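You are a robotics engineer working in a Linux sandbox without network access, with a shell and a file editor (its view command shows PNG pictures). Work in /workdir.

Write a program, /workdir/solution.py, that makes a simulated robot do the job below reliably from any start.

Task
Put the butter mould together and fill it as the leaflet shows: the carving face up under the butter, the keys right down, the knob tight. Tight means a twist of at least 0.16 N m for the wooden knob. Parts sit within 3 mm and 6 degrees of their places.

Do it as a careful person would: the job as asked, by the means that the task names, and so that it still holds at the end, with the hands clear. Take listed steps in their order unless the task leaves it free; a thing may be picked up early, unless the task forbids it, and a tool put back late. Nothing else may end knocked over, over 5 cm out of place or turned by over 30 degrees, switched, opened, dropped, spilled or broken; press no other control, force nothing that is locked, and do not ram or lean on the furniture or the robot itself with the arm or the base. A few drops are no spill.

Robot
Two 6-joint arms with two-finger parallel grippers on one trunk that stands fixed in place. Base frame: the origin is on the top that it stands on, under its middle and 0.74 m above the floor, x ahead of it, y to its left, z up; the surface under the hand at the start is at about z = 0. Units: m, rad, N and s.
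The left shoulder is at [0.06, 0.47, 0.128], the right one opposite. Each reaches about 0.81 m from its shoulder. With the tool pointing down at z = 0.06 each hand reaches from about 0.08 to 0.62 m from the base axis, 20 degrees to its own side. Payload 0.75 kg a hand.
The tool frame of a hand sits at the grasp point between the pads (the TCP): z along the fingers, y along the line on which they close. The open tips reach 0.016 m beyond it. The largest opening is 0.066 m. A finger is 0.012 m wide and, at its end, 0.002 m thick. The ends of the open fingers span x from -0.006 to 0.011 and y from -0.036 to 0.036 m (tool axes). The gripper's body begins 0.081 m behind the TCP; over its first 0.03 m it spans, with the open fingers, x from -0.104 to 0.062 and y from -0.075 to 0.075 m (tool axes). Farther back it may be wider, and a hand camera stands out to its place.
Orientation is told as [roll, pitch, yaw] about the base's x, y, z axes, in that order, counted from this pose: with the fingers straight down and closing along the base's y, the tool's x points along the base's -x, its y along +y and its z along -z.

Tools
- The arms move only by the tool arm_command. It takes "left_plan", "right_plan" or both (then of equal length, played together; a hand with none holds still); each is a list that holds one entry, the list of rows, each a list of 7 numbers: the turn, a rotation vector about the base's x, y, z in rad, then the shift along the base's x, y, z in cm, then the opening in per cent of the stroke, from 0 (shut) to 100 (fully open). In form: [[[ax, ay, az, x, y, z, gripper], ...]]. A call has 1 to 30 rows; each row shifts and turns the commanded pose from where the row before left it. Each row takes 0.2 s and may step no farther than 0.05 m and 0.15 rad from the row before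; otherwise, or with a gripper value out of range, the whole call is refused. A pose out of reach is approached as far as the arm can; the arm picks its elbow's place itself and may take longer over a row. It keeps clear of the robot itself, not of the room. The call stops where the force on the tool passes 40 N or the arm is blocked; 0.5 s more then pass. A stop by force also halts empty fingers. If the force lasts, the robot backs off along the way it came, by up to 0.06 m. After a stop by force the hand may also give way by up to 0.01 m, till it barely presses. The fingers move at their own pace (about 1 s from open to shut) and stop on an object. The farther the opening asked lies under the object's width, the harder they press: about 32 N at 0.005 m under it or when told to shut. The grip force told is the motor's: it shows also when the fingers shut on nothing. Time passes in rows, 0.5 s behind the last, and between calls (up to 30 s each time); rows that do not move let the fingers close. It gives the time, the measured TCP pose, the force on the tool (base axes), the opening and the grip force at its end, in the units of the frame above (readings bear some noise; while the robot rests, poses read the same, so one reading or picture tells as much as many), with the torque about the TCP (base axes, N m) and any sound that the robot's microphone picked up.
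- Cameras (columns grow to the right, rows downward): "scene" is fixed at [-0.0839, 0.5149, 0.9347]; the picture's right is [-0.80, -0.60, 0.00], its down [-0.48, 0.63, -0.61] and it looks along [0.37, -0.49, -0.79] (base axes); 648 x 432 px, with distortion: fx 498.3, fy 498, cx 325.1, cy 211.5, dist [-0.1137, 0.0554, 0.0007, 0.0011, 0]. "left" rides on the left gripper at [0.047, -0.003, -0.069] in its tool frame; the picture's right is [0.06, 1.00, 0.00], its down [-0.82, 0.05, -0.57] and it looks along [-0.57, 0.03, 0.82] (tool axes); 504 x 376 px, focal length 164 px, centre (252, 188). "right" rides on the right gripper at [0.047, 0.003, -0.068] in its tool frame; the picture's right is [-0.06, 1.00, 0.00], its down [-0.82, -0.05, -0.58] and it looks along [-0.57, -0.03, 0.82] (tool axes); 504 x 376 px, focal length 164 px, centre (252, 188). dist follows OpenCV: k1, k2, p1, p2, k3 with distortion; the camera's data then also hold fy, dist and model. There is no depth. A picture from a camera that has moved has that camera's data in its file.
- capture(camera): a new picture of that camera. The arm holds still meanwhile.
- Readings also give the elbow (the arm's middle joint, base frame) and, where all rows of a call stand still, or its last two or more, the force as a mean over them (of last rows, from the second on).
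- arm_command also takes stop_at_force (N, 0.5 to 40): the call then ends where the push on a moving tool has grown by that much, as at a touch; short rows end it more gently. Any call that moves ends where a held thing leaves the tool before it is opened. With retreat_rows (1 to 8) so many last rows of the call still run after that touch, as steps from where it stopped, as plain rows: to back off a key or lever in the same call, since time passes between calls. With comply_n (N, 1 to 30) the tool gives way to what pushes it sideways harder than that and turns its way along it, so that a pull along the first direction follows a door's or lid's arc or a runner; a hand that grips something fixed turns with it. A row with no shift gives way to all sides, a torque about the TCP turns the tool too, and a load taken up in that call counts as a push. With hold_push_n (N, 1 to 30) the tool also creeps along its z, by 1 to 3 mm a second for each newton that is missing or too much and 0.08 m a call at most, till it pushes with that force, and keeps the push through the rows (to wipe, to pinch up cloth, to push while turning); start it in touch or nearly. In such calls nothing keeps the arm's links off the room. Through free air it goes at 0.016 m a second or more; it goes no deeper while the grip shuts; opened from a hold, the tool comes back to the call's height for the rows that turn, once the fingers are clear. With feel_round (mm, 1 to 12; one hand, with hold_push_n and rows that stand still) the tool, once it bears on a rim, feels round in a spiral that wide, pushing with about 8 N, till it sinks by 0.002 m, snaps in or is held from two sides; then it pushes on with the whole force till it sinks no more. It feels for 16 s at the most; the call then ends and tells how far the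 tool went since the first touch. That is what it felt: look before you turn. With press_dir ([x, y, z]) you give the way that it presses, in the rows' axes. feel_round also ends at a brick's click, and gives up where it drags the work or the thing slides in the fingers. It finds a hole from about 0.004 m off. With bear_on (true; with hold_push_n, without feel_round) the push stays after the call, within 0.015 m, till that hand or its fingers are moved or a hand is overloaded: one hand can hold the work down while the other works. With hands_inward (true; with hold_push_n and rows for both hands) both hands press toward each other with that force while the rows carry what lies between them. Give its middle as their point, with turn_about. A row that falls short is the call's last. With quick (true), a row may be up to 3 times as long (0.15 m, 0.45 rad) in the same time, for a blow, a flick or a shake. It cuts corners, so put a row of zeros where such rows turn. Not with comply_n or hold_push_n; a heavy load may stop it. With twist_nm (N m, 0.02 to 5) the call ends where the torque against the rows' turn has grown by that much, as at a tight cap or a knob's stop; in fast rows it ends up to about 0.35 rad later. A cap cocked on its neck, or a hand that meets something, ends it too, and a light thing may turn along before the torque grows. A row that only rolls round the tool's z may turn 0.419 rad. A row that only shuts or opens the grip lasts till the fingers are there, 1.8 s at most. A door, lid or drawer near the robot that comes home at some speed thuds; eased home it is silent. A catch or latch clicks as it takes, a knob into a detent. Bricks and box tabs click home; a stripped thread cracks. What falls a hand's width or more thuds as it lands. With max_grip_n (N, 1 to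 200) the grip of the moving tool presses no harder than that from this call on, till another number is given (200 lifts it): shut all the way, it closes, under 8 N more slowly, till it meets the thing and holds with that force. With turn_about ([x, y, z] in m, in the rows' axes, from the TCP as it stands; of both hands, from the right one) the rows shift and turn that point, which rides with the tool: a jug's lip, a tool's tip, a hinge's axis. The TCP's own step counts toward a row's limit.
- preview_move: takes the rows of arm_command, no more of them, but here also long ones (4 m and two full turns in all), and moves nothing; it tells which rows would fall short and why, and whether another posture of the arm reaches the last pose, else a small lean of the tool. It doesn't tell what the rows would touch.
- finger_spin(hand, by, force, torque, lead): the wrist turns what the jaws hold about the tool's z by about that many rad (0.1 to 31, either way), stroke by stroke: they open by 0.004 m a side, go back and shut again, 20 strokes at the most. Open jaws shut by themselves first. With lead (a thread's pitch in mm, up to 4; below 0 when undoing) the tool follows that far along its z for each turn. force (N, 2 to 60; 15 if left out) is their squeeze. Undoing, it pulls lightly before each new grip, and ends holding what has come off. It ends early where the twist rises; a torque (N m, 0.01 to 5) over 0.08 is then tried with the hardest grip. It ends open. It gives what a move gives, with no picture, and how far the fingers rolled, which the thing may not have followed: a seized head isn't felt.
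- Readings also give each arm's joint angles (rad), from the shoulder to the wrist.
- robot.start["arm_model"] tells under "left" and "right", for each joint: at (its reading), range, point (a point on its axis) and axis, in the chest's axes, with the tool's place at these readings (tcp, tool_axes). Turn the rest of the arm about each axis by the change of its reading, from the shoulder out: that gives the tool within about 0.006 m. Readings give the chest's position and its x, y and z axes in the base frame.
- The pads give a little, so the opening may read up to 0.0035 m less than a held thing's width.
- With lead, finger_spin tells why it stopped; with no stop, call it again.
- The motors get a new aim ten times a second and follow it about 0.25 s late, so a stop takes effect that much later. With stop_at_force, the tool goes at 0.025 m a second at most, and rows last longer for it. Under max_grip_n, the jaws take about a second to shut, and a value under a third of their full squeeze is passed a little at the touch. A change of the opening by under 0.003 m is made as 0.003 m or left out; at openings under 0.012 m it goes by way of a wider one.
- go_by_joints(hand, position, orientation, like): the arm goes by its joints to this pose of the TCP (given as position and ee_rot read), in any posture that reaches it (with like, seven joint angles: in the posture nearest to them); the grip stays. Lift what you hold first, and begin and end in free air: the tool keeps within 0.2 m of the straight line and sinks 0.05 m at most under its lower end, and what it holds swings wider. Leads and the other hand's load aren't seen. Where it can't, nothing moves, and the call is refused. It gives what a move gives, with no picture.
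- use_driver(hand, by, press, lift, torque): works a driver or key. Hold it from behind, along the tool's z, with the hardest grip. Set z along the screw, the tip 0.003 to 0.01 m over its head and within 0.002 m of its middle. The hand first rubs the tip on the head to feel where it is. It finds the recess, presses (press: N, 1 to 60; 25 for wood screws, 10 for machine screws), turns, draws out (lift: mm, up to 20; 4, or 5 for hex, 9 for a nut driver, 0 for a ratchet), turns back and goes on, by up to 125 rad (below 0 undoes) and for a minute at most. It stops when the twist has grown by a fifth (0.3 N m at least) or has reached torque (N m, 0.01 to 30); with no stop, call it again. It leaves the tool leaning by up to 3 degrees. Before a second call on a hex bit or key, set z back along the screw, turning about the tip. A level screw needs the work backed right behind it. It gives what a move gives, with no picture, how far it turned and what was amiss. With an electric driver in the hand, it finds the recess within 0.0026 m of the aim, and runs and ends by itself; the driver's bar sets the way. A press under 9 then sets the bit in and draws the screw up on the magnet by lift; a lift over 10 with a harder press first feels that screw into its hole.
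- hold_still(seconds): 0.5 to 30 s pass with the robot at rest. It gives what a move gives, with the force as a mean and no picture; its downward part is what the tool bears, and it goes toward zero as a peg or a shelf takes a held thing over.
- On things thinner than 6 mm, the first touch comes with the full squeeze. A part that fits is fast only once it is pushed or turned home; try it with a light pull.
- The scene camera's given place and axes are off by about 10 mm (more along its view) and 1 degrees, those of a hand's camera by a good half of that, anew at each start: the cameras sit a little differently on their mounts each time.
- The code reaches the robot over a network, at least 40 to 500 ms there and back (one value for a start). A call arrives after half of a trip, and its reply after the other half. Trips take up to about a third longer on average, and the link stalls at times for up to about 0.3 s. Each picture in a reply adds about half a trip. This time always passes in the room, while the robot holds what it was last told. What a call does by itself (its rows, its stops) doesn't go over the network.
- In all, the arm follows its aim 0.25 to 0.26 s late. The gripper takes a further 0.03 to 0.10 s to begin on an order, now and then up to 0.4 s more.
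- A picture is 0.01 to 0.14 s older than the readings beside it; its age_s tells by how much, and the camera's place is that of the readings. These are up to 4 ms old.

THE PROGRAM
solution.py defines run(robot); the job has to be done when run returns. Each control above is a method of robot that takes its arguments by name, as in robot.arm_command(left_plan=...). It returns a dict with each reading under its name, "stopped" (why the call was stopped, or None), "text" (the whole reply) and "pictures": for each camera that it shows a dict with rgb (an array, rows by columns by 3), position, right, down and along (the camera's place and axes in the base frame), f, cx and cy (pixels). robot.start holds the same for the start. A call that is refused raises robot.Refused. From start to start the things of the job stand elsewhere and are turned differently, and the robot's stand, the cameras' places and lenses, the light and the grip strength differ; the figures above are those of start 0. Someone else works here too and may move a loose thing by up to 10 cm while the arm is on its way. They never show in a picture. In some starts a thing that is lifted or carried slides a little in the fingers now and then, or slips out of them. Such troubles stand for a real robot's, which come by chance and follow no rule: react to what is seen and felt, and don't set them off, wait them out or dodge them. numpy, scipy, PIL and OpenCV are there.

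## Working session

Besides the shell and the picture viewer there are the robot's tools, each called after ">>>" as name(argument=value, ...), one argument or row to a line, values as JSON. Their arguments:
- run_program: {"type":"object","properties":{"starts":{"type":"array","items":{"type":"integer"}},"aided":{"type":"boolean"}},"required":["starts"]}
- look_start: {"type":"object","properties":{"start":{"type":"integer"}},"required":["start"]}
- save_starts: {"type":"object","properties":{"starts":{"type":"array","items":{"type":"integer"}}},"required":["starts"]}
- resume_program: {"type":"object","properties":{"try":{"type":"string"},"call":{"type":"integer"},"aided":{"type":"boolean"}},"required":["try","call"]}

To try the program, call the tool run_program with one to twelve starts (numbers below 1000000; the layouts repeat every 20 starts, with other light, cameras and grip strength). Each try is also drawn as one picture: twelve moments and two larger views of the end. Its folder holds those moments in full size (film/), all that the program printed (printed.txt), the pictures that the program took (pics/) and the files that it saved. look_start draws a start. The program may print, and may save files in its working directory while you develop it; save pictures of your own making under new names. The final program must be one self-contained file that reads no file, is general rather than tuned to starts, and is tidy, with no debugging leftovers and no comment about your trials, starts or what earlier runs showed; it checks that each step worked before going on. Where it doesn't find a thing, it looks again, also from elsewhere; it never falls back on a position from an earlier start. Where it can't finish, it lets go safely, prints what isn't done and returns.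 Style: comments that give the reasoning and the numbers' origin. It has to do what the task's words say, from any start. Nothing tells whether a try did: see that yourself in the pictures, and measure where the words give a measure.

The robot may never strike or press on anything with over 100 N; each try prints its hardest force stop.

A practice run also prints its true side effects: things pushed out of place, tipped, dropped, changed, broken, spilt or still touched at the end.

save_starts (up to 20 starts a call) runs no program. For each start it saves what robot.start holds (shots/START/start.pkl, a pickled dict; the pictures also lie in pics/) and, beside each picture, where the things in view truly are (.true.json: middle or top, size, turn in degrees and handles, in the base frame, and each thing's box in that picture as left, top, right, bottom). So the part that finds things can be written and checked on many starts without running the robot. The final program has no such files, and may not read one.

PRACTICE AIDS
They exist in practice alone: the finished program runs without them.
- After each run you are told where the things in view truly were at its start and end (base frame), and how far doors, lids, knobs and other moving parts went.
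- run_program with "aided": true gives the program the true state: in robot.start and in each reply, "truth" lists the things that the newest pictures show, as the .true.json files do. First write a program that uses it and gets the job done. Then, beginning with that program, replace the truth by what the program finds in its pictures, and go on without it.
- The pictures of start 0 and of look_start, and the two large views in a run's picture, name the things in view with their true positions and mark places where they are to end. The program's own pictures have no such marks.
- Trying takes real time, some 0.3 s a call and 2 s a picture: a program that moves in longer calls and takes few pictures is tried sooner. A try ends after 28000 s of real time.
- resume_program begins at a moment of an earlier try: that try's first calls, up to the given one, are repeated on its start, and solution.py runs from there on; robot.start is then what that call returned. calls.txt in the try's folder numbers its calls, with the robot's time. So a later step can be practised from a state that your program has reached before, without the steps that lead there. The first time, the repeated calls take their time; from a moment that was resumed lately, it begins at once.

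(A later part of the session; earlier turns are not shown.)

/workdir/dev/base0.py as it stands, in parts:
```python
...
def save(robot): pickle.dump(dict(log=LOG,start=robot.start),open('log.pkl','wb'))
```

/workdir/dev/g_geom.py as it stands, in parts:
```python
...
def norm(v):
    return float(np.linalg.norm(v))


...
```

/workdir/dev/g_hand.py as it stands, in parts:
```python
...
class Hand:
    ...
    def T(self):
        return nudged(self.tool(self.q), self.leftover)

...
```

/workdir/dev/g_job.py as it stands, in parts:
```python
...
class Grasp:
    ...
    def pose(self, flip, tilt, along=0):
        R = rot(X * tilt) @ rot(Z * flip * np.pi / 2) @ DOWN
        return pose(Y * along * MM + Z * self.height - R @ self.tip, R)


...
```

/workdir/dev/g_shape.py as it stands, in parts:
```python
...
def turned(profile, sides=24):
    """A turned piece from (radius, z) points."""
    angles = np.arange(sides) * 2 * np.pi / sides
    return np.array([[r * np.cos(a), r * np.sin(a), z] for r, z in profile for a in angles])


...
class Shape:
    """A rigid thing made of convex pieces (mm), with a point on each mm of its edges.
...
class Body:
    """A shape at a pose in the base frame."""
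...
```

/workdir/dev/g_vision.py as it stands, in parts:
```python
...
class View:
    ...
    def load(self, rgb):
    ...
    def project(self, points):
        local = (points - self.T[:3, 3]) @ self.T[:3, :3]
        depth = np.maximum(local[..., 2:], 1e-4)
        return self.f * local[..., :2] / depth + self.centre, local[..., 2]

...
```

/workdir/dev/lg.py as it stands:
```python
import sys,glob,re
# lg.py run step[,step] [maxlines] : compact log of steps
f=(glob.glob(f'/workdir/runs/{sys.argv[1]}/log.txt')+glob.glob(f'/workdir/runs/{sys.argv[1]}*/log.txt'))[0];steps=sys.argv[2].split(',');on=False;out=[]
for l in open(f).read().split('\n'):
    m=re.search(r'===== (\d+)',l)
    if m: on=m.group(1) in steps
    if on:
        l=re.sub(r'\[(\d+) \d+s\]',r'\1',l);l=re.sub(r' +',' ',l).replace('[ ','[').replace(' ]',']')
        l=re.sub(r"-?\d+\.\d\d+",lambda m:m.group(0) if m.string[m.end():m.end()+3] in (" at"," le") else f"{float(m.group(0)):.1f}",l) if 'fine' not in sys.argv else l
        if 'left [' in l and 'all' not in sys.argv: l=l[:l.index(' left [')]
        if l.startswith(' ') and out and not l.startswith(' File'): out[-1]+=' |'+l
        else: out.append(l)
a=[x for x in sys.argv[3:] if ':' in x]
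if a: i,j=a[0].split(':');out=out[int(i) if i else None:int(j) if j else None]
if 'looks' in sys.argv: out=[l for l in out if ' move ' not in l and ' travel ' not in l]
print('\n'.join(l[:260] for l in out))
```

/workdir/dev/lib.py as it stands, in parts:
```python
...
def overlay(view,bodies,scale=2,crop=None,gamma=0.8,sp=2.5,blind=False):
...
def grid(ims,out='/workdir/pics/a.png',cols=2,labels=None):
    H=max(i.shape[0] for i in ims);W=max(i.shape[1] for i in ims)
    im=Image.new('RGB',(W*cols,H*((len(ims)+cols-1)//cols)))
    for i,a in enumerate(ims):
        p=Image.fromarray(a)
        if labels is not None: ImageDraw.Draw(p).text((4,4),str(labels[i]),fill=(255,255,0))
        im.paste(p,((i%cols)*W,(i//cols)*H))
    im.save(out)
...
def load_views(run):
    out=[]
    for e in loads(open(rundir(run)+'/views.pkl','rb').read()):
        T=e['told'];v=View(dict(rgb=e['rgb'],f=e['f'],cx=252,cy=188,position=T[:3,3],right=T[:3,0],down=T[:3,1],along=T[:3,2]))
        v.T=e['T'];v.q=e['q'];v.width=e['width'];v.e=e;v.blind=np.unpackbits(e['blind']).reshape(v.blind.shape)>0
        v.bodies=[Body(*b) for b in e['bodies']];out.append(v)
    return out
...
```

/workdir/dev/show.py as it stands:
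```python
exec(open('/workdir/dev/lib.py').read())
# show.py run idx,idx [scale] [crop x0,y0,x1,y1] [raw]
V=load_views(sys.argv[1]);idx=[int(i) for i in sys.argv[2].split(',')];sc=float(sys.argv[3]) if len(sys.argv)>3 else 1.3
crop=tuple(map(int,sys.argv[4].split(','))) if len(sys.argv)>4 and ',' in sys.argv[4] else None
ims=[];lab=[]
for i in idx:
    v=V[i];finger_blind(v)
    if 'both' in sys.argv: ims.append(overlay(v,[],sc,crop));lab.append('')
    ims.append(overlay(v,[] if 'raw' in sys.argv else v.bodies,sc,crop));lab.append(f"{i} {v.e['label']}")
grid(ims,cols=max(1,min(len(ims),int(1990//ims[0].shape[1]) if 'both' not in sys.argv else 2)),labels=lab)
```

View /workdir/runs/029_start0/film.png

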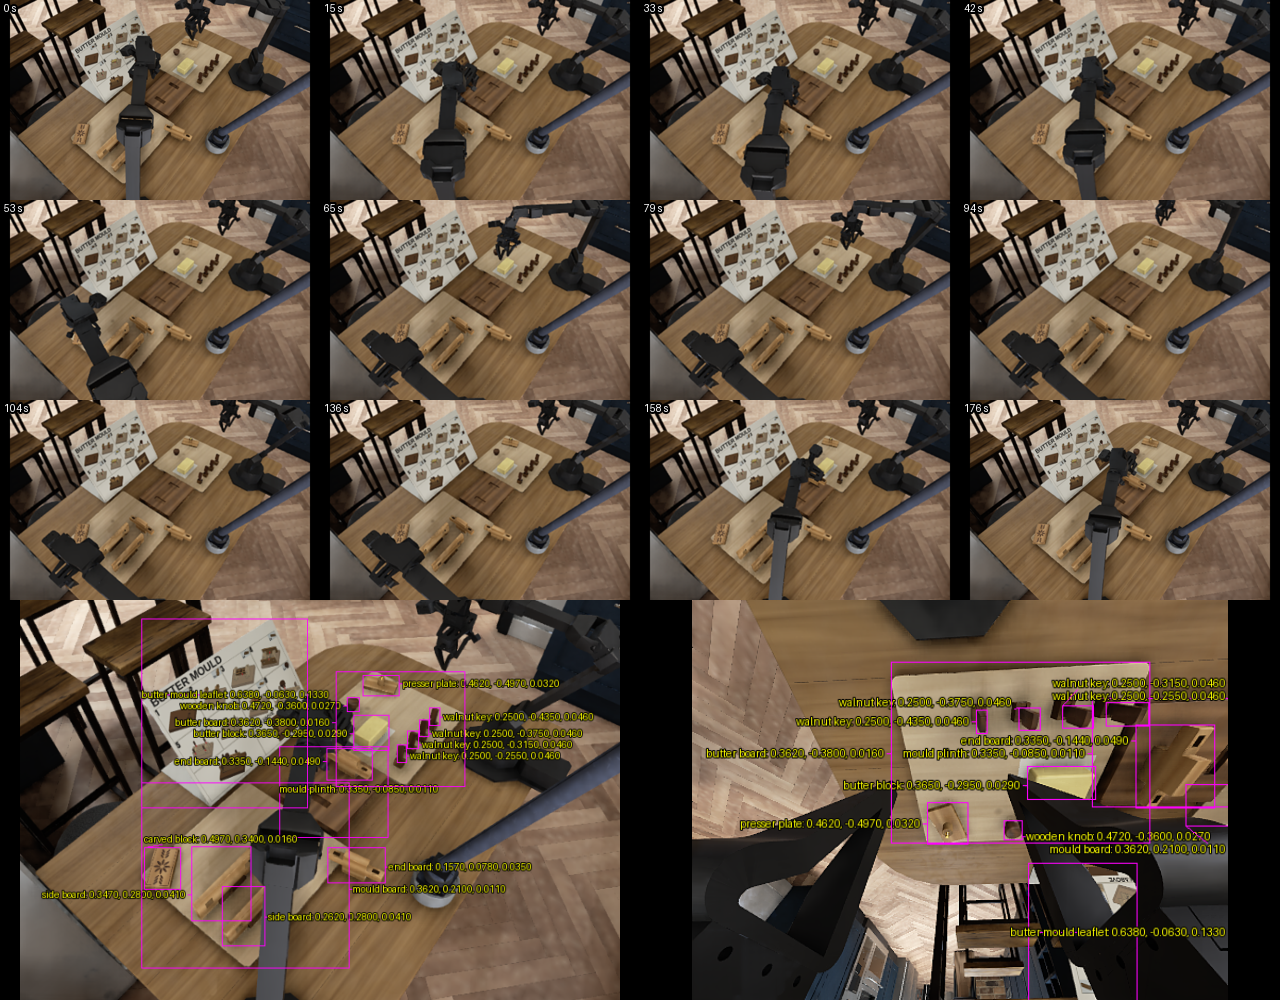

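```bash
cd /workdir && cat > /tmp/t.py <<'EOF'
exec(open('/workdir/dev/lib.py').read())
ims=[]
for r in ('029_start0','029_start8','029_start11'):
    V=load_views(r)
    # ortho view of the table near the origin from the best views
    c=[]
    for i,v in enumerate(V):
        uv,d=v.project(np.array([[0.03,0,0.03]]))
        if d[0]>0.05 and 40<uv[0,0]<460 and 30<uv[0,1]<250: c.append((norm(v.T[:3,3]-[0.03,0,0]),i))
    c.sort()
    for _,i in (c[0],c[len(c)//2]):
        v=V[i];B=[Body(Shape(turned([(42,0),(42,45)]),turned([(26,45),(26,400)])),pose([0.03,0,0])),]
        ims.append(overlay(v,B,1.3))
grid(ims,cols=3)
EOF
python3 /tmp/t.py
```

```text
(no output)
```

View /workdir/pics/a.png

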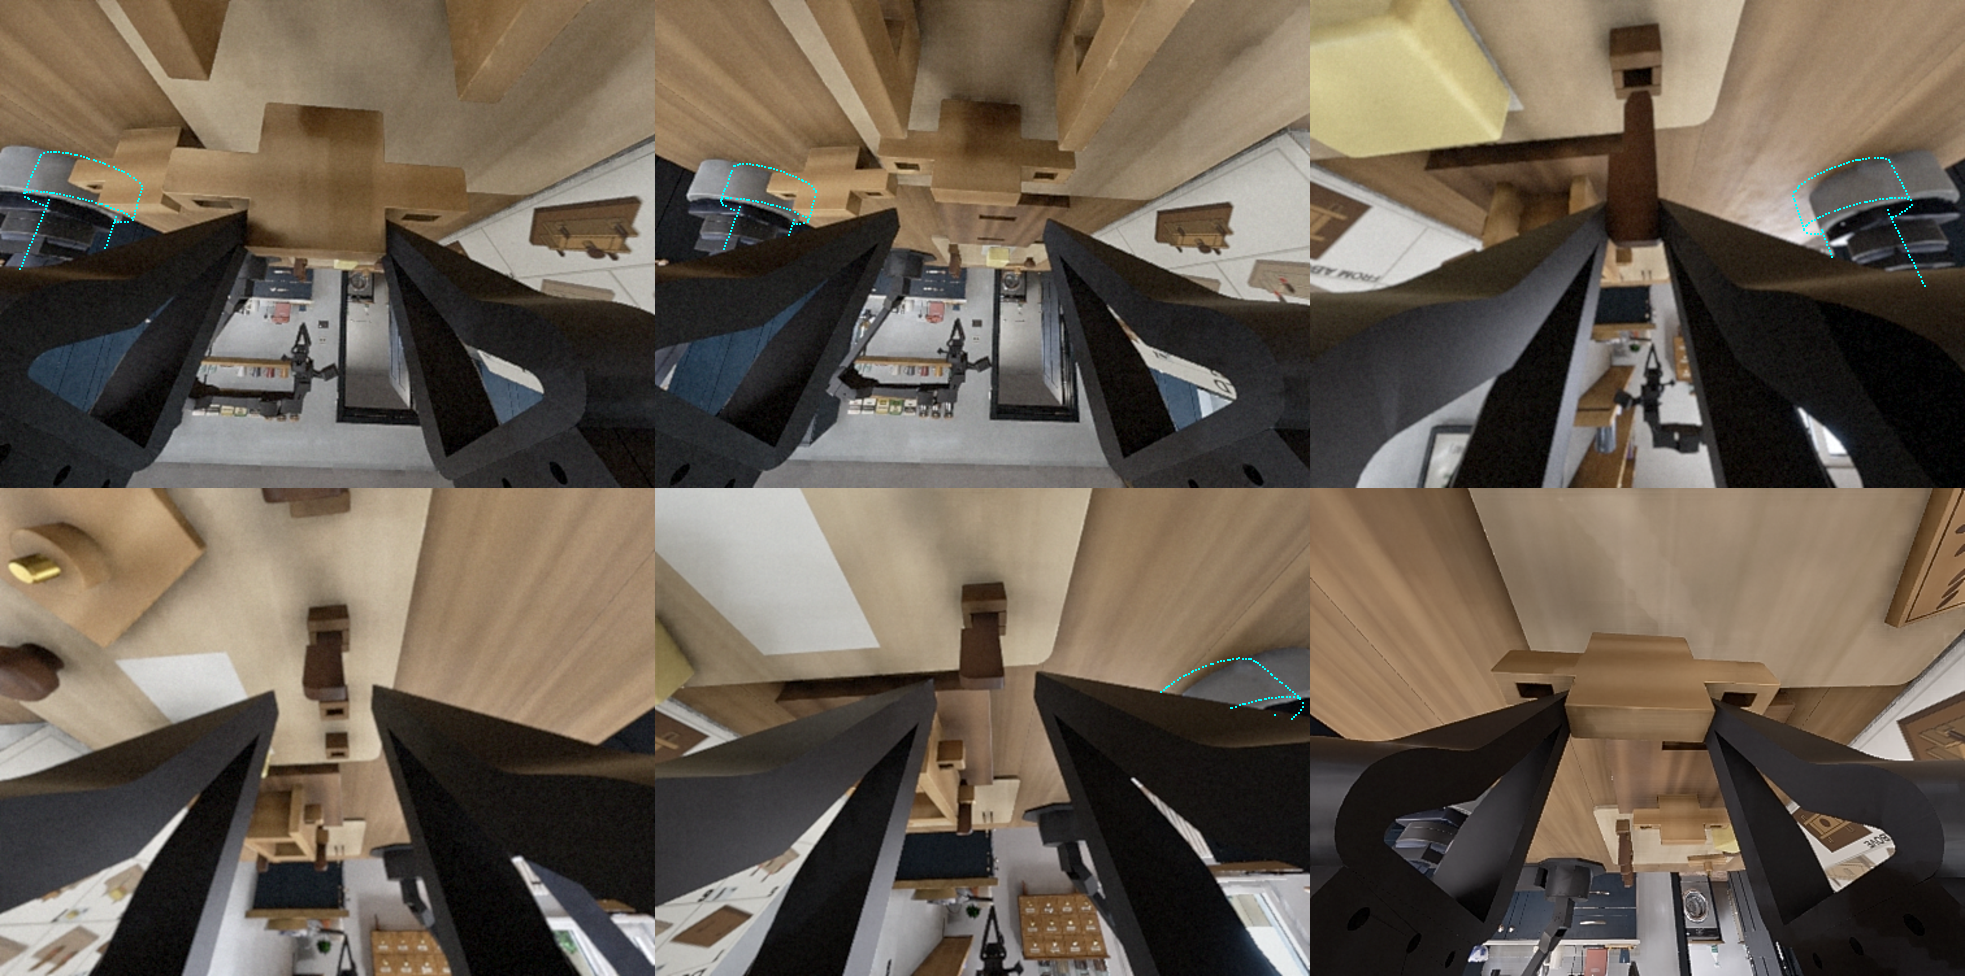

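```bash
cd /workdir && python3 dev/lg.py 029_start9 11 fine | cut -c1-230 | tail -22; cat > /tmp/t.py <<'EOF'
exec(open('/workdir/dev/lib.py').read())
import json
ims=[]
for s in range(20):
    im=None
    for cam in ('scene','left'):
        T=[t for t in json.load(open(f'/workdir/shots/{s}/pics/000_{cam}.true.json'))['things'] if t['name']=='carved block']
        if T and im is None:
            k=[k for k in T[0] if 'box' in k][0];l,t,r,b=T[0][k];cx,cy=(l+r)//2,(t+b)//2
            im=np.array(Image.open(f'/workdir/shots/{s}/pics/000_{cam}.png').convert('RGB').crop((cx-40,cy-40,cx+40,cy+40)).resize((180,180),Image.BICUBIC))
    ims.append(im if im is not None else np.zeros((180,180,3),np.uint8))
grid(ims,'/workdir/pics/b.png',cols=10,labels=range(20))
EOF
python3 /tmp/t.py; python3 dev/show.py 029_start9 129,130 1.9 raw; python3 -c "
from PIL import Image
a=Image.open('/workdir/pics/a.png');b=Image.open('/workdir/pics/b.png');c=Image.new('RGB',(max(a.width,b.width),a.height+b.height));c.paste(a,(0,0));c.paste(b,(0,a.height));c.save('/workdir/pics/a.png')"
```

```text
324 grip 0 -> 0.0506 3.5
325 move r off [-2.76 -1. -4.14] [-0.26 0.66 0.49] q2 1.69 F [-1.5, -0.7, -6.8] tw 0.01 w 50.6
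326 true butter [0.46, -0.27, 0.06] 93.0 0;
326 look#125 0.75 | load 0.65 at [127.64 -184.74 19.76] [-0.85 -1.53 3.74] tips [-0.53 0.68 24.29] [14.99 -1.34 -0.45]
327 travel r off [-0.62 -1.55 -0.62] [-0.29 0.02 0.09] q2 1.51 F [-3.8, -6.0, -2.5] tw -0.02 w 50.6
328 true butter [0.333, -0.087, 0.13] 90.0 2;
328 look#126 0.73 | load 0.62 at [-1.12 -1.43 90.37] [-0.56 0.09 -0.22] tips [-0.53 0.68 24.28] [14.99 -1.34 -0.45] | e 0.68 at [-0.21 -0.06 0. 0.73 0.05 0.55] | e 0.41 at [-0.06 -0.03 -0. 0.16 -0.1 0.13]
329 move r off [-0.04 0.52 -3.74] [-0.28 -0.07 -0.03] q2 1.56 F [1.0, 2.6, 1.5] tw -0.01 w 50.6
330 true butter [0.334, -0.085, 0.105] 90.0 2;
330 look#127 0.74 | load 0.61 at [0.35 0.87 65.16] [0.05 -0.44 -0.4] tips [-0.4 0.89 25.17] [14.47 -1.01 -0.03] | e 0.68 at [0.4 -0.13 0.04 0.54 0.36 0.56] | e 0.19 at [0. -0.16 -0.02 0.39 -0.24 0.66]
331 move r off [-0.83 0.46 -2.34] [-0.12 0.13 -0.02] q2 1.58 F [-1.0, -1.1, 1.0] tw 0.02 w 50.4
332 true butter [0.334, -0.083, 0.095] 91.0 11;
332 look#128 0.70 | load 0.62 at [-0.82 2.43 54.52] [4.24 -0.19 1.58] tips [-0.37 1.04 25.74] [10.09 -0.87 -1.47] | e 0.72 at [0.37 0.22 0.04 0.71 0.31 0.67] | e 0.00 at [0. 0. 0. -0. 0. -0.]
332 entered [0. 0. 0.]
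333 move r off [0.05 -1. -1.6] [-0.55 0.12 0.04] q2 1.53 F [-5.2, -9.5, -2.1] tw 0.00 w 50.4
334 true butter [0.335, -0.081, 0.079] 89.0 31;
334 look#129 0.72 | load 0.65 at [-0.3 -1.83 36.15] [1.36 -2.72 0.5] tips [1.2 2.37 28.7] [8.36 2.05 -2.22] | e 0.61 at [-0.35 -0.13 -0.02 0.66 0.7 0.46] | e 0.05 at [-0.05 0.02 0.01 -0.06 -0.12 0.04]
335 grip 0.0564 -> 0.0554 0.1
336 move r off [-0.65 0.15 0.16] [-0.08 -0.08 0.04] q2 1.48 F [-2.4, -0.4, -5.6] tw -0.01 w 56.3
337 travel r off [-1.3 -1.68 -0.79] [-0.3 -0.1 0.14] q2 1.26 F [-5.0, -9.6, -3.4] tw -0.01 w 65.9
338 true butter [0.334, -0.085, 0.076] 90.0 32;
338 look#130 0.78 | s 0.58 at [-0.11 0.04 -0. -0.09 -0.24 0.08] | s 0.77 at [-0.77 -0.59 0.02 -0.54 -0.15 0.18] | k 0.50 at [-0.18 0.06 -0.02 -0.01 -0.38 0.11] | k 0.68 at [-0.5 -0.23 -0.01 0.02 -0.17 -0.58] | k 0.59 at [-0.1 -0.0Traceback (most recent call last):
  File "/tmp/t.py", line 9, in <module>
    k=[k for k in T[0] if 'box' in k][0];l,t,r,b=T[0][k];cx,cy=(l+r)//2,(t+b)//2
      ~~~~~~~~~~~~~~~~~~~~~~~~~~~~~~~^^^
IndexError: list index out of range
```

View /workdir/pics/a.png

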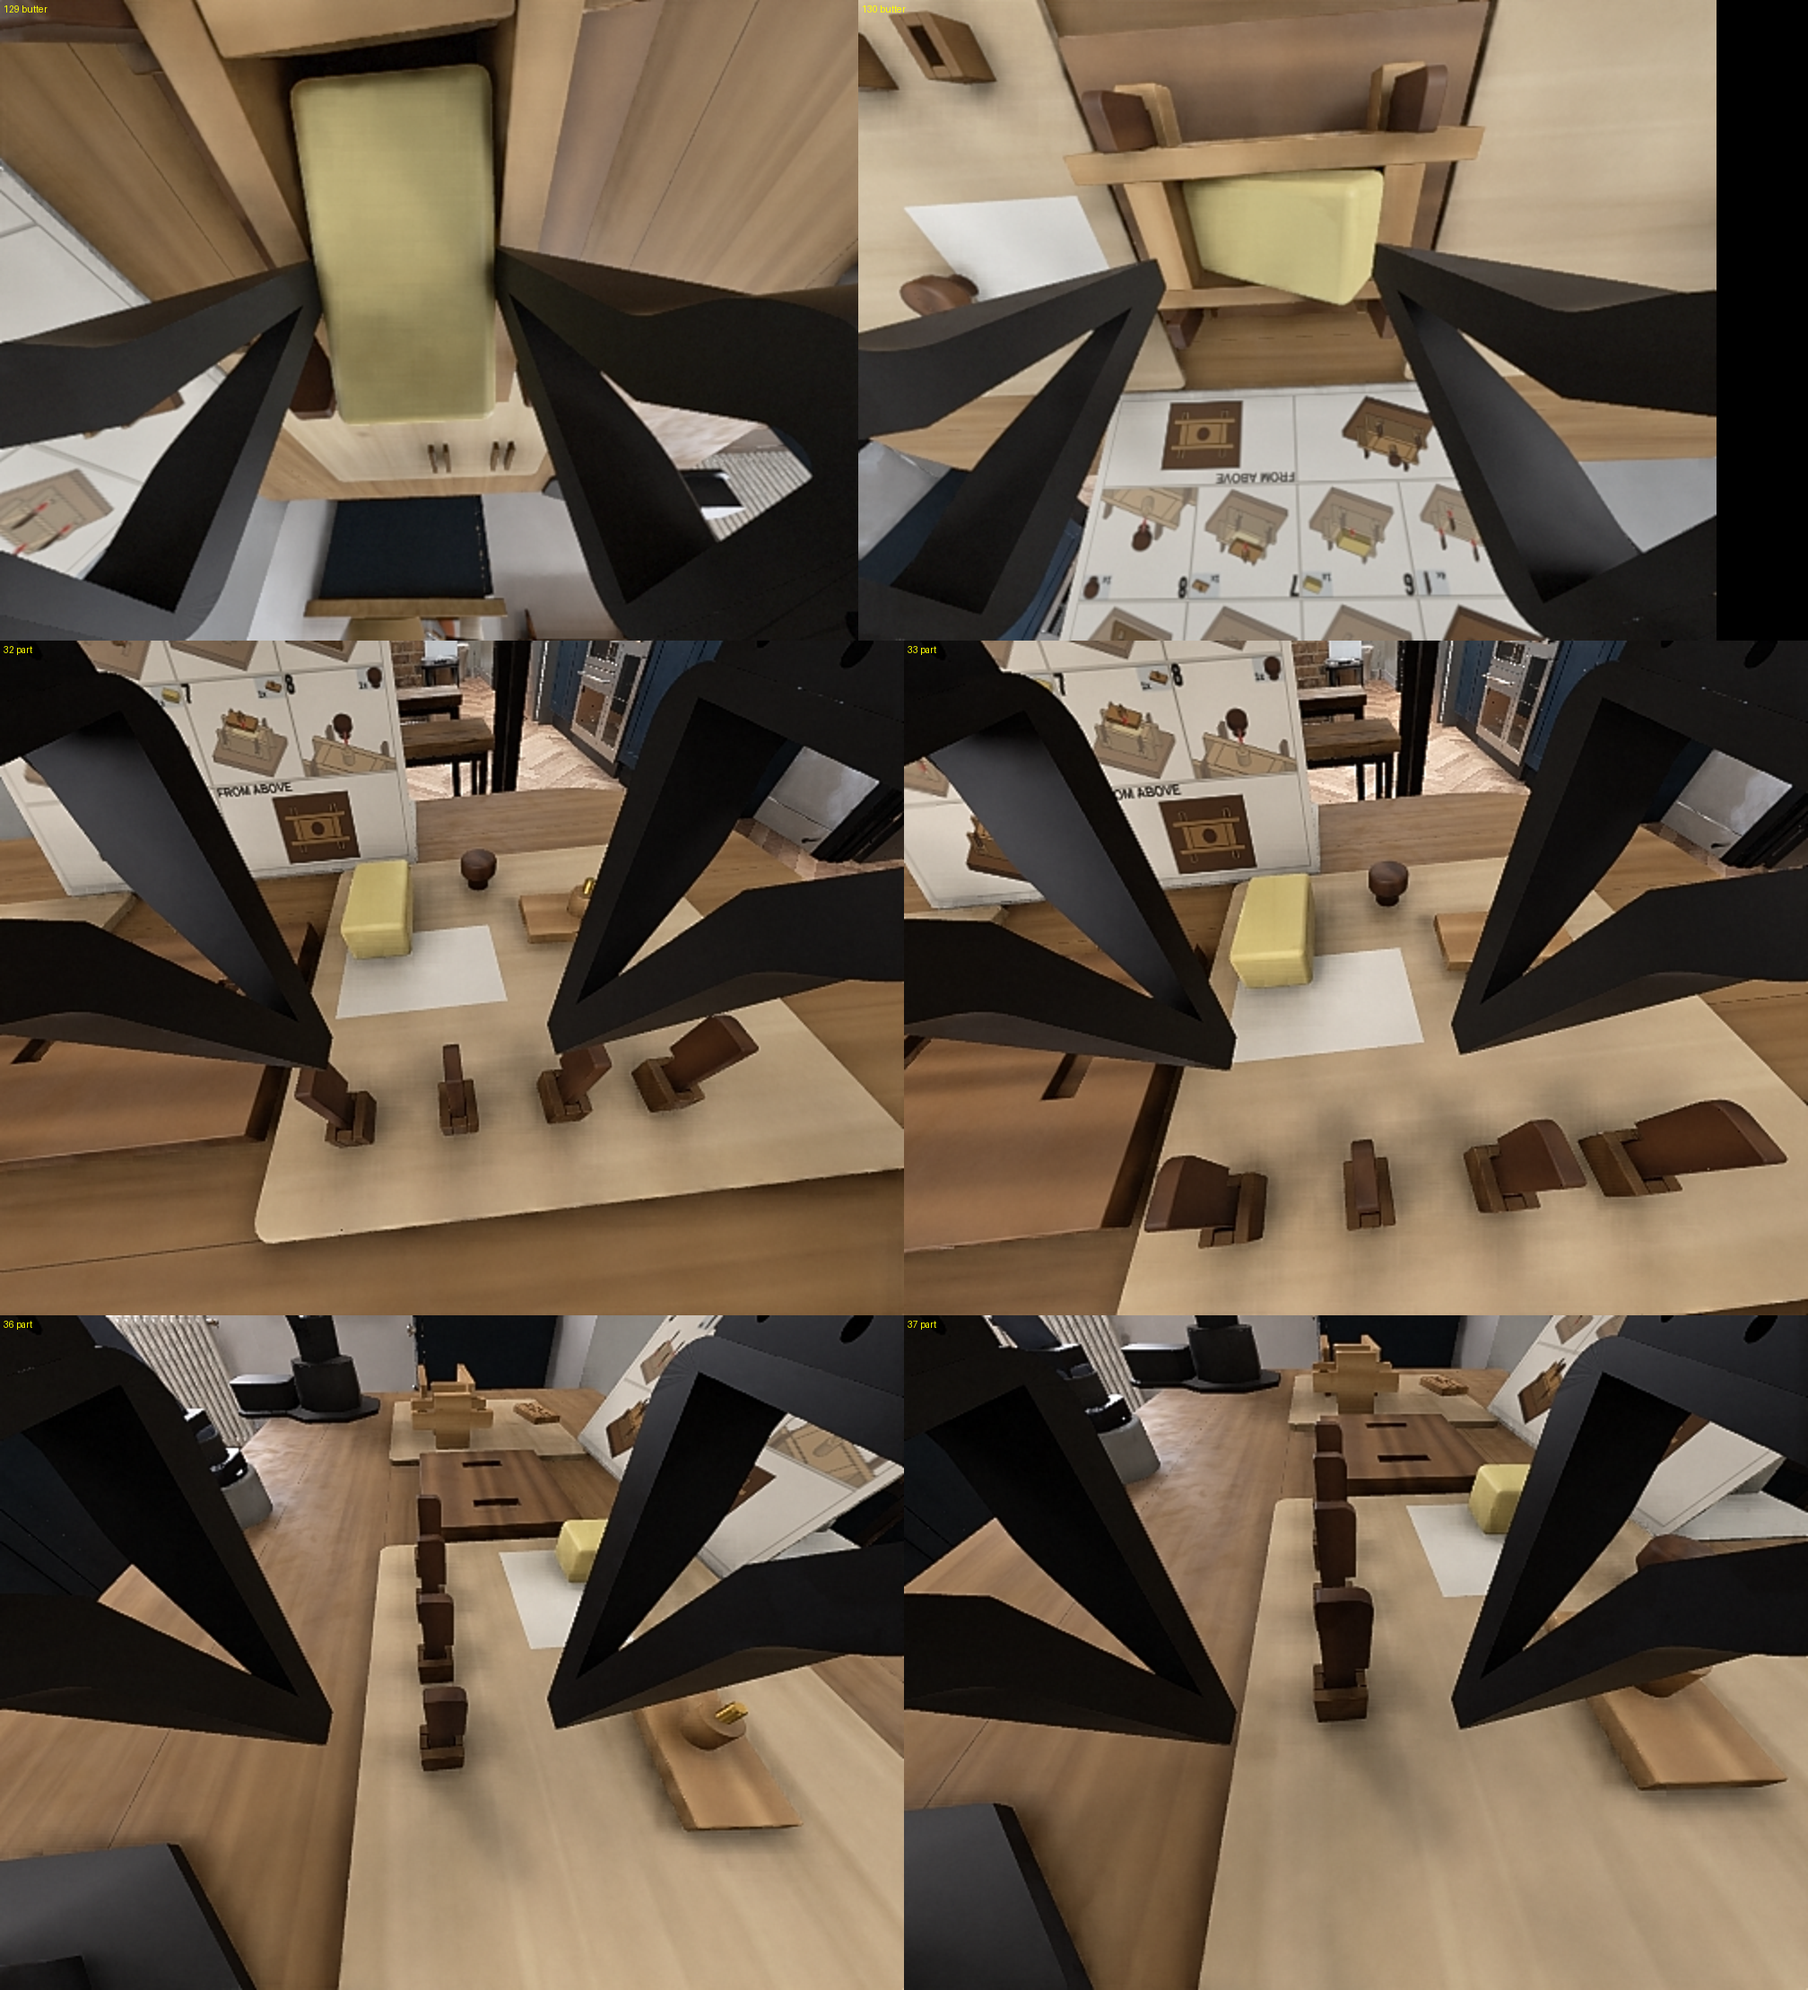

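```bash
cd /workdir && python3 -c "
import json;print([t for t in json.load(open('shots/0/pics/000_scene.true.json'))['things'] if 'carved' in t['name']])"; cat > /tmp/t.py <<'EOF'
exec(open('/workdir/dev/lib.py').read())
import json
ims=[]
for s in range(20):
    im=None
    for cam in ('scene','left'):
        T=[t for t in json.load(open(f'/workdir/shots/{s}/pics/000_{cam}.true.json'))['things'] if t['name']=='carved block']
        if T and im is None:
            k=[k for k in T[0] if isinstance(T[0][k],list) and len(T[0][k])==4]
            if not k: continue
            l,t,r,b=T[0][k[0]];cx,cy=(l+r)//2,(t+b)//2
            im=np.array(Image.open(f'/workdir/shots/{s}/pics/000_{cam}.png').convert('RGB').crop((cx-40,cy-40,cx+40,cy+40)).resize((180,180),Image.BICUBIC))
    ims.append(im if im is not None else np.zeros((180,180,3),np.uint8))
grid(ims,'/workdir/pics/a.png',cols=10,labels=range(20))
EOF
python3 /tmp/t.py; python3 dev/lg.py 029_start9 12 fine looks| cut -c1-200 | tail -22
```

```text
[{'name': 'carved block', 'centre': [0.497, 0.34, 0.016], 'size': [0.099, 0.055, 0.012], 'yaw': -54.0, 'tilt': 0, 'foot_top_z': [0.01, 0.022], 'box': [134, 267, 173, 312]}]
338 ===== 12 presser
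338 plan right presser 0.25 0.0 z [0. -0.26 -0.97] x [-0. 0.97 -0.26]
342 look#131 0.84 | presser 0.79 at [-6.63 -458.88 -10.85] [-0.32 -0.13 -24.66]
344 look#132 0.85 | presser 0.79 at [-6.88 -458.96 -10.71] [-0.21 -0.17 -24.73]
346 grip 0 -> 0.0206 22.8
348 true presser [0.329, -0.543, 0.065] -115.0 0;
348 look#133 0.85 | load 0.68 at [-5.59 -457.98 22.91] [0.86 -0.27 -24.69] tips [-0.24 1.76 19.19] [-15.82 0.2 -0.02]
351 true presser [0.334, -0.082, 0.136] -91.0 4;
351 look#134 0.66 | load 0.75 at [-1.62 4.94 93.93] [4.06 0.39 -0.52] tips [-0.23 1.45 19.25] [-19.66 -0.03 0.48] | e 0.41 at [-0.07 -0.17 0.02 0.51 -0.25 -0.69] | e 0.53 at [-0.35 0.14 0.01 -0.58 -0.
353 true walnut [0.285, -0.025, 0.066] 90.0 2; walnut [0.285, -0.143, 0.066] 90.0 2; butter [0.335, -0.083, 0.074] 90.0 32; presser [0.337, -0.086, 0.119] -92.0 32;
353 look#135 0.58 | load 0.43 at [2.47 -3.59 73.2] [-10.43 -0.7 -1.1] tips [-0.67 1.52 22.41] [-8.74 -0.48 1.29] | e 0.45 at [0.08 0.19 -0.02 -0.73 0.11 -0.08] | e 0.62 at [-0.07 0.08 -0. -0.38 -0.38 
355 true butter [0.334, -0.084, 0.07] 90.0 22; presser [0.336, -0.085, 0.113] -94.0 23;
355 look#136 0.64 | load 0.33 at [2.55 -0.66 66.13] [-2.11 -0.48 -1.07] tips [-0.96 2.18 22.18] [-5.65 -0.62 2.33] | e 0.00 at [0. 0. 0. -0. -0. 0.] | e 0.33 at [-0.25 0.15 0.05 0.18 -0.01 -1.1]
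358 true walnut [0.384, -0.144, 0.067] -90.0 2; butter [0.334, -0.085, 0.065] 90.0 15; presser [0.334, -0.087, 0.106] -92.0 16;
358 look#137 0.64 | load 0.40 at [0.16 1.17 59.71] [2.41 -0.82 -2.16] tips [-1.11 1.95 21.79] [-7.44 -0.33 4.57] | e 0.63 at [-0.22 0.04 0. -0.19 -0.44 0.01] | e 0.54 at [-0.14 -0.23 0.12 -1.72 -0.03 
358 entered [-0. -0. 0.]
360 true walnut [0.283, -0.145, 0.066] 90.0 1; butter [0.334, -0.084, 0.053] 90.0 0; presser [0.332, -0.087, 0.096] -90.0 4;
360 look#138 0.64 | load 0.57 at [-0.87 -0.88 50.24] [-0.17 -0.46 -0.79] tips [-1.69 0.6 20.55] [-7.04 -0.03 5.12] | e 0.71 at [-0.13 -0.25 0.06 1.04 -0.24 -0.01] | e 0.72 at [-0.07 0.57 -0.01 -0.21 -
361 grip 0.0308 -> 0.0307 0.0
364 true presser [0.333, -0.086, 0.094] -90.0 0;
364 look#139 0.77 | s 0.83 at [0.04 -0. 0.01 -0.03 -0.06 0.06] | s 0.79 at [-1.02 -0.29 0.05 -0.14 -0.74 -0.03] | k 0.49 at [-0.02 0.06 -0. 0.18 -0.01 0.27] | k 0.65 at [-0.72 -0.11 0.03 -0.23 -0.95 -
```

View /workdir/pics/a.png

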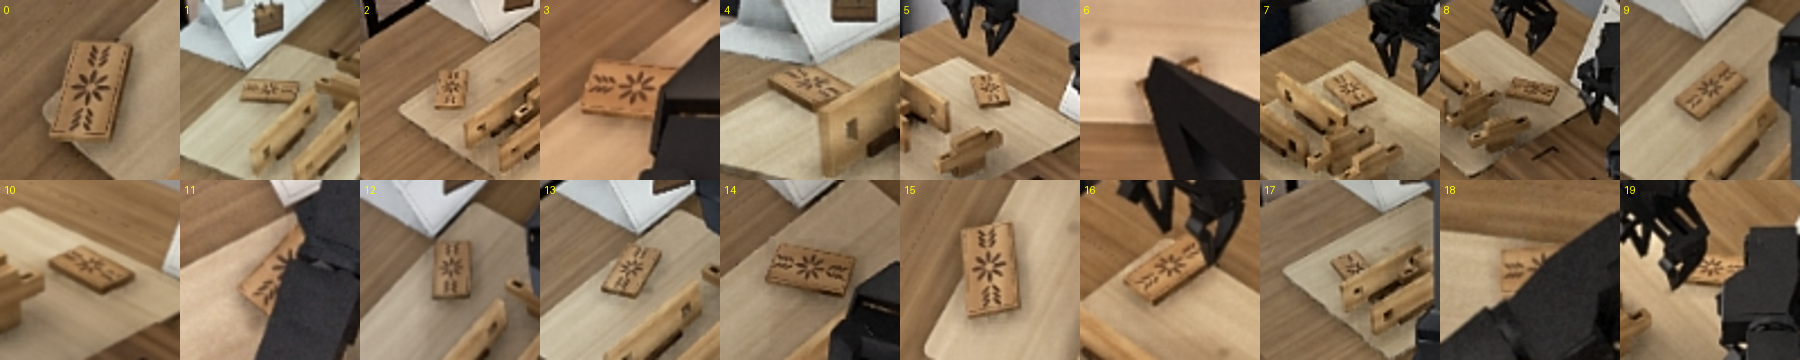

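```bash
cd /workdir && ls dev && wc -l dev/g_*.py dev/x_dev.py dev/build.py && cat dev/build.py && cat dev/g_geom.py dev/g_shape.py
```

```text
base0.py
build.py
c1.py
c2.py
g_bench.py
g_geom.py
g_hand.py
g_job.py
g_models.py
g_shape.py
g_vision.py
lay.py
lg.py
lib.py
mounts.pkl
sheet.py
show.py
t1.py
t10.py
t11.py
t12.py
t13.py
t14.py
t15.py
t16.py
t2.py
t3.py
t4.py
t5.py
t6.py
t7.py
t8.py
t9.py
viewT.pkl
x_dev.py
x_id.py
x_knob.py
x_spin.py
x_survey.py
  213 dev/g_bench.py
  114 dev/g_geom.py
  221 dev/g_hand.py
  363 dev/g_job.py
   61 dev/g_models.py
  137 dev/g_shape.py
  216 dev/g_vision.py
   87 dev/x_dev.py
   10 dev/build.py
 1422 total
import sys,os,json
parts=['g_geom','g_shape','g_models','g_vision','g_hand','g_bench','g_job']
s=''.join(open(f'/workdir/dev/{p}.py').read() for p in parts if os.path.exists(f'/workdir/dev/{p}.py'))
cfg={}
for a in sys.argv[1:]:
    if '=' in a:
        k,v=a.split('=');cfg[k]=int(v) if v.lstrip('-').isdigit() else v
    else: s+='\n\n'+open(f'/workdir/dev/{a}.py').read()
s=s.replace("CFG = json.load(open('/workdir/dev/cfg.json')) if os.path.exists('/workdir/dev/cfg.json') else {}",f'CFG = {cfg!r}')
open('/workdir/solution.py','w').write(s);compile(s,'solution.py','exec');print(s.count('\n'),'lines')
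import copy

import cv2
import numpy as np
from scipy.linalg import block_diag
from scipy.spatial import ConvexHull
from scipy.spatial.transform import Rotation

MM = 1e-3
DEG = np.pi / 180
X, Y, Z = np.eye(3)
DOWN = np.diag([-1.0, 1.0, -1.0])  # the tool's axes when its roll, pitch and yaw read zero


# ---------------------------------------------------------------- poses (4 x 4 matrices)

def rot(vector):
    return cv2.Rodrigues(np.asarray(vector, float))[0]


def rotvec(R):
    return Rotation.from_matrix(R).as_rotvec()


def pose(p=(0, 0, 0), R=None, yaw=0.0):
    T = np.eye(4)
    T[:3, :3] = rot(Z * yaw) if R is None else R
    T[:3, 3] = p
    return T


def inv(T):
    return pose(-T[:3, :3].T @ T[:3, 3], T[:3, :3].T)


def apply(T, points):
    return np.asarray(points) @ T[:3, :3].T + T[:3, 3]


def nudged(T, step):
    """T shifted by step[:3] and turned about its own origin by step[3:], in the outer axes."""
    return pose(T[:3, 3] + step[:3], rot(step[3:]) @ T[:3, :3])


def shifted(T, d):
    return pose(T[:3, 3] + d, T[:3, :3])


def gap(A, B):
    """The step for which nudged(B, step) is A."""
    return np.r_[A[:3, 3] - B[:3, 3], rotvec(A[:3, :3] @ B[:3, :3].T)]


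def yaw_of(T):
    return np.arctan2(T[1, 0], T[0, 0])


def wrap(angle, period=2 * np.pi):
    return (angle + period / 2) % period - period / 2


def unit(v):
    return v / np.linalg.norm(v, axis=-1, keepdims=True)


def norm(v):
    return float(np.linalg.norm(v))


def spread(shift, turn, axes=np.eye(3), pivot=np.zeros(3)):
    """A pose's covariance from standard deviations in mm and degrees: one number, or one for each axis.

    The turns are about a point that lies at pivot from the pose's origin.
    """
    modes = np.kron(np.eye(2), axes)
    modes[:3, 3:] = np.cross(pivot, axes.T).T
    return modes * np.r_[np.ones(3) * shift * MM, np.ones(3) * turn * DEG] ** 2 @ modes.T


class Chain:
    """One arm's kinematics, from the model that the robot gives."""
    USED = [0, 1, 3, 4, 5, 6]  # the third of the seven listed joints has no travel

    def __init__(self, start, side):
        model = start["arm_model"][side]
        chest = np.array([0, 0, start["chest position"][2]])
        self.at = np.array(model["at"])[self.USED]
        self.range = np.array(model["range"])[self.USED]
        self.point = np.array(model["point"])[self.USED] + chest
        self.axis = unit(np.array(model["axis"])[self.USED])
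        axes = Rotation.from_matrix(np.array(model["tool_axes"]).T).as_matrix()
        self.tool = pose(model["tcp"] + chest, axes)

    def forward(self, q):
        """The tool's pose and its Jacobian (rows: shift, then turn)."""
        T, axes, points = np.eye(4), [], []
        for a, c, angle in zip(self.axis, self.point, q - self.at):
            axes.append(T[:3, :3] @ a)
            points.append(apply(T, c))
            R = rot(a * angle)
            T = T @ pose(c - R @ c, R)
        T = T @ self.tool
        return T, np.c_[np.cross(axes, T[:3, 3] - points), axes].T

    def inverse(self, T, q):
        """The joint angles near q that put the tool at T, or None."""
        for _ in range(25):
            now, J = self.forward(q)
            miss = gap(T, now)
            if norm(miss[:3]) < 1e-5 and norm(miss[3:]) < 1e-4:
                return q
            step = np.linalg.solve(J.T @ J + 1e-5 * np.eye(6), J.T @ miss)
            q = q + step * min(1.0, 0.35 / np.abs(step).max())
        return None


# ---------------------------------------------------------------- shapes

def box(x, y, z):
    """The corners of a box, in mm; a single number stands for that much to either side."""
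    spans = [(-s, s) if np.isscalar(s) else s for s in (x, y, z)]
    return np.array([[a, b, c] for a in spans[0] for b in spans[1] for c in spans[2]], float)


def slab(outline, half):
    """An outline of (x, z) points, drawn out along y."""
    return np.array([[x, y, z] for x, z in outline for y in (-half, half)], float)


def turned(profile, sides=24):
    """A turned piece from (radius, z) points."""
    angles = np.arange(sides) * 2 * np.pi / sides
    return np.array([[r * np.cos(a), r * np.sin(a), z] for r, z in profile for a in angles])


def rounded(x, y, radius, levels):
    """A plate with round corners; levels are (inset, z) pairs."""
    angles = np.linspace(0, np.pi / 2, 5)
    return np.array([[sx * (x - radius + (radius - inset) * np.cos(a)),
                      sy * (y - radius + (radius - inset) * np.sin(a)), z]
                     for inset, z in levels for sx in (-1, 1) for sy in (-1, 1) for a in angles])


def rectangle(x, y, z):
    c = box(x, y, (z, z))[[0, 2, 6, 4]]
    return [(c[i], c[(i + 1) % 4]) for i in range(4)]


class Solid:
    """A convex piece: the points x with normal . x + offset <= 0 for all its faces."""

    def __init__(self, corners):
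        self.hull = ConvexHull(corners)
        planes = np.unique(self.hull.equations.round(7), axis=0)
        self.normal, self.offset = planes[:, :3], planes[:, 3]
        self.centre = corners.mean(0)
        self.radius = np.linalg.norm(corners - self.centre, axis=1).max()

    def depth(self, points):
        """How far inside the points lie (below zero: at least that far outside)."""
        return -(points @ self.normal.T + self.offset).max(1)

    def edges(self):
        h = self.hull
        for i, neighbours in enumerate(h.neighbors):
            for k, j in enumerate(neighbours):
                if j > i and h.equations[i, :3] @ h.equations[j, :3] < 0.99999:
                    a, b = h.points[np.delete(h.simplices[i], k)]
                    yield a, b, h.equations[i, :3], h.equations[j, :3]

    def hides(self, eye, points):
        """Which lines of sight pass through the piece, shrunk a little so that it spares its own edges."""
        ray = points - eye
        along = np.clip(ray @ (self.centre - eye) / (ray * ray).sum(1), 0, 1)
        near = np.linalg.norm(eye + along[:, None] * ray - self.centre, axis=1) < self.radius
        if near.any():
            slope = ray[near] @ self.normal.T + 1e-12
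            cut = -(self.normal @ eye + self.offset + 0.1 * MM) / slope
            enter = np.where(slope < 0, cut, 0).max(1)
            leave = np.where(slope > 0, cut, 1).min(1)
            near[near] = np.maximum(enter, 0) < np.minimum(leave, 1)
        return near


class Shape:
    """A rigid thing made of convex pieces (mm), with a point on each mm of its edges.

    marks are edges that lie in an upward face: the rim of a shallow slot, a sheet of paper.
    """

    def __init__(self, *pieces, marks=()):
        self.solids = [Solid(p * MM) for p in pieces]
        corners = np.vstack(pieces) * MM
        self.centre = (corners.min(0) + corners.max(0)) / 2
        self.radius = np.linalg.norm(corners - self.centre, axis=1).max()
        runs = [self._run(a * MM, b * MM, Z, Z, 1.0) for a, b in marks]
        for solid in self.solids:
            others = [s for s in self.solids if s is not solid]
            for a, b, n1, n2 in solid.edges():
                # Where faces meet at under 40 degrees, the edge shows only as an outline.
                run = self._run(a, b, n1, n2, float(n1 @ n2 < np.cos(40 * DEG)))
                # An edge is gone where another piece lies against one of its faces.
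                free = np.ones(len(run), bool)
                for face, other_face in ((n1, n2), (n2, n1)):
                    probe = run[:, :3] + 0.05 * MM * (face - unit(other_face - face * (n1 @ n2)))
                    for other in others:
                        free &= other.depth(probe) < 0
                runs.append(run[free])
        table = np.vstack(runs)
        self.points, self.steps, self.n1, self.n2 = (table[:, i:i + 3] for i in (0, 3, 6, 9))
        self.crease = table[:, 12] > 0
        self.probes = np.vstack([self.points[::3], [s.centre for s in self.solids]])  # for collision tests

    @staticmethod
    def _run(a, b, n1, n2, crease):
        count = max(1, round(norm(b - a) / MM))
        points = a + np.outer((np.arange(count) + 0.5) / count, b - a)
        return np.c_[points, np.tile(np.r_[(b - a) / count, n1, n2, crease], (count, 1))]

    def depth(self, points):
        return np.max([s.depth(points) for s in self.solids], axis=0)

    def hides(self, eye, points):
        hidden = np.zeros(len(points), bool)
        for solid in self.solids:
            hidden |= solid.hides(eye, points)
        return hidden


class Body:
    """A shape at a pose in the base frame."""

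    def __init__(self, shape, T, name=""):
        self.shape, self.T, self.name = shape, T, name
        self.home = None  # its place in the mould, once it has been put there
        self.score = 0.0  # its support in the newest picture

    def hides(self, eye, points):
        back = inv(self.T)
        return self.shape.hides(apply(back, eye), apply(back, points))

    def depth(self, points):
        return self.shape.depth(apply(inv(self.T), points))


def clearance(a, b):
    """About how far apart two bodies are; below zero, how deep they run into each other."""
    apart = norm(apply(a.T, a.shape.centre) - apply(b.T, b.shape.centre)) - a.shape.radius - b.shape.radius
    if apart > 0.03:
        return apart
    return -max(p.depth(apply(q.T, q.shape.probes)).max() for p, q in ((a, b), (b, a)))
```

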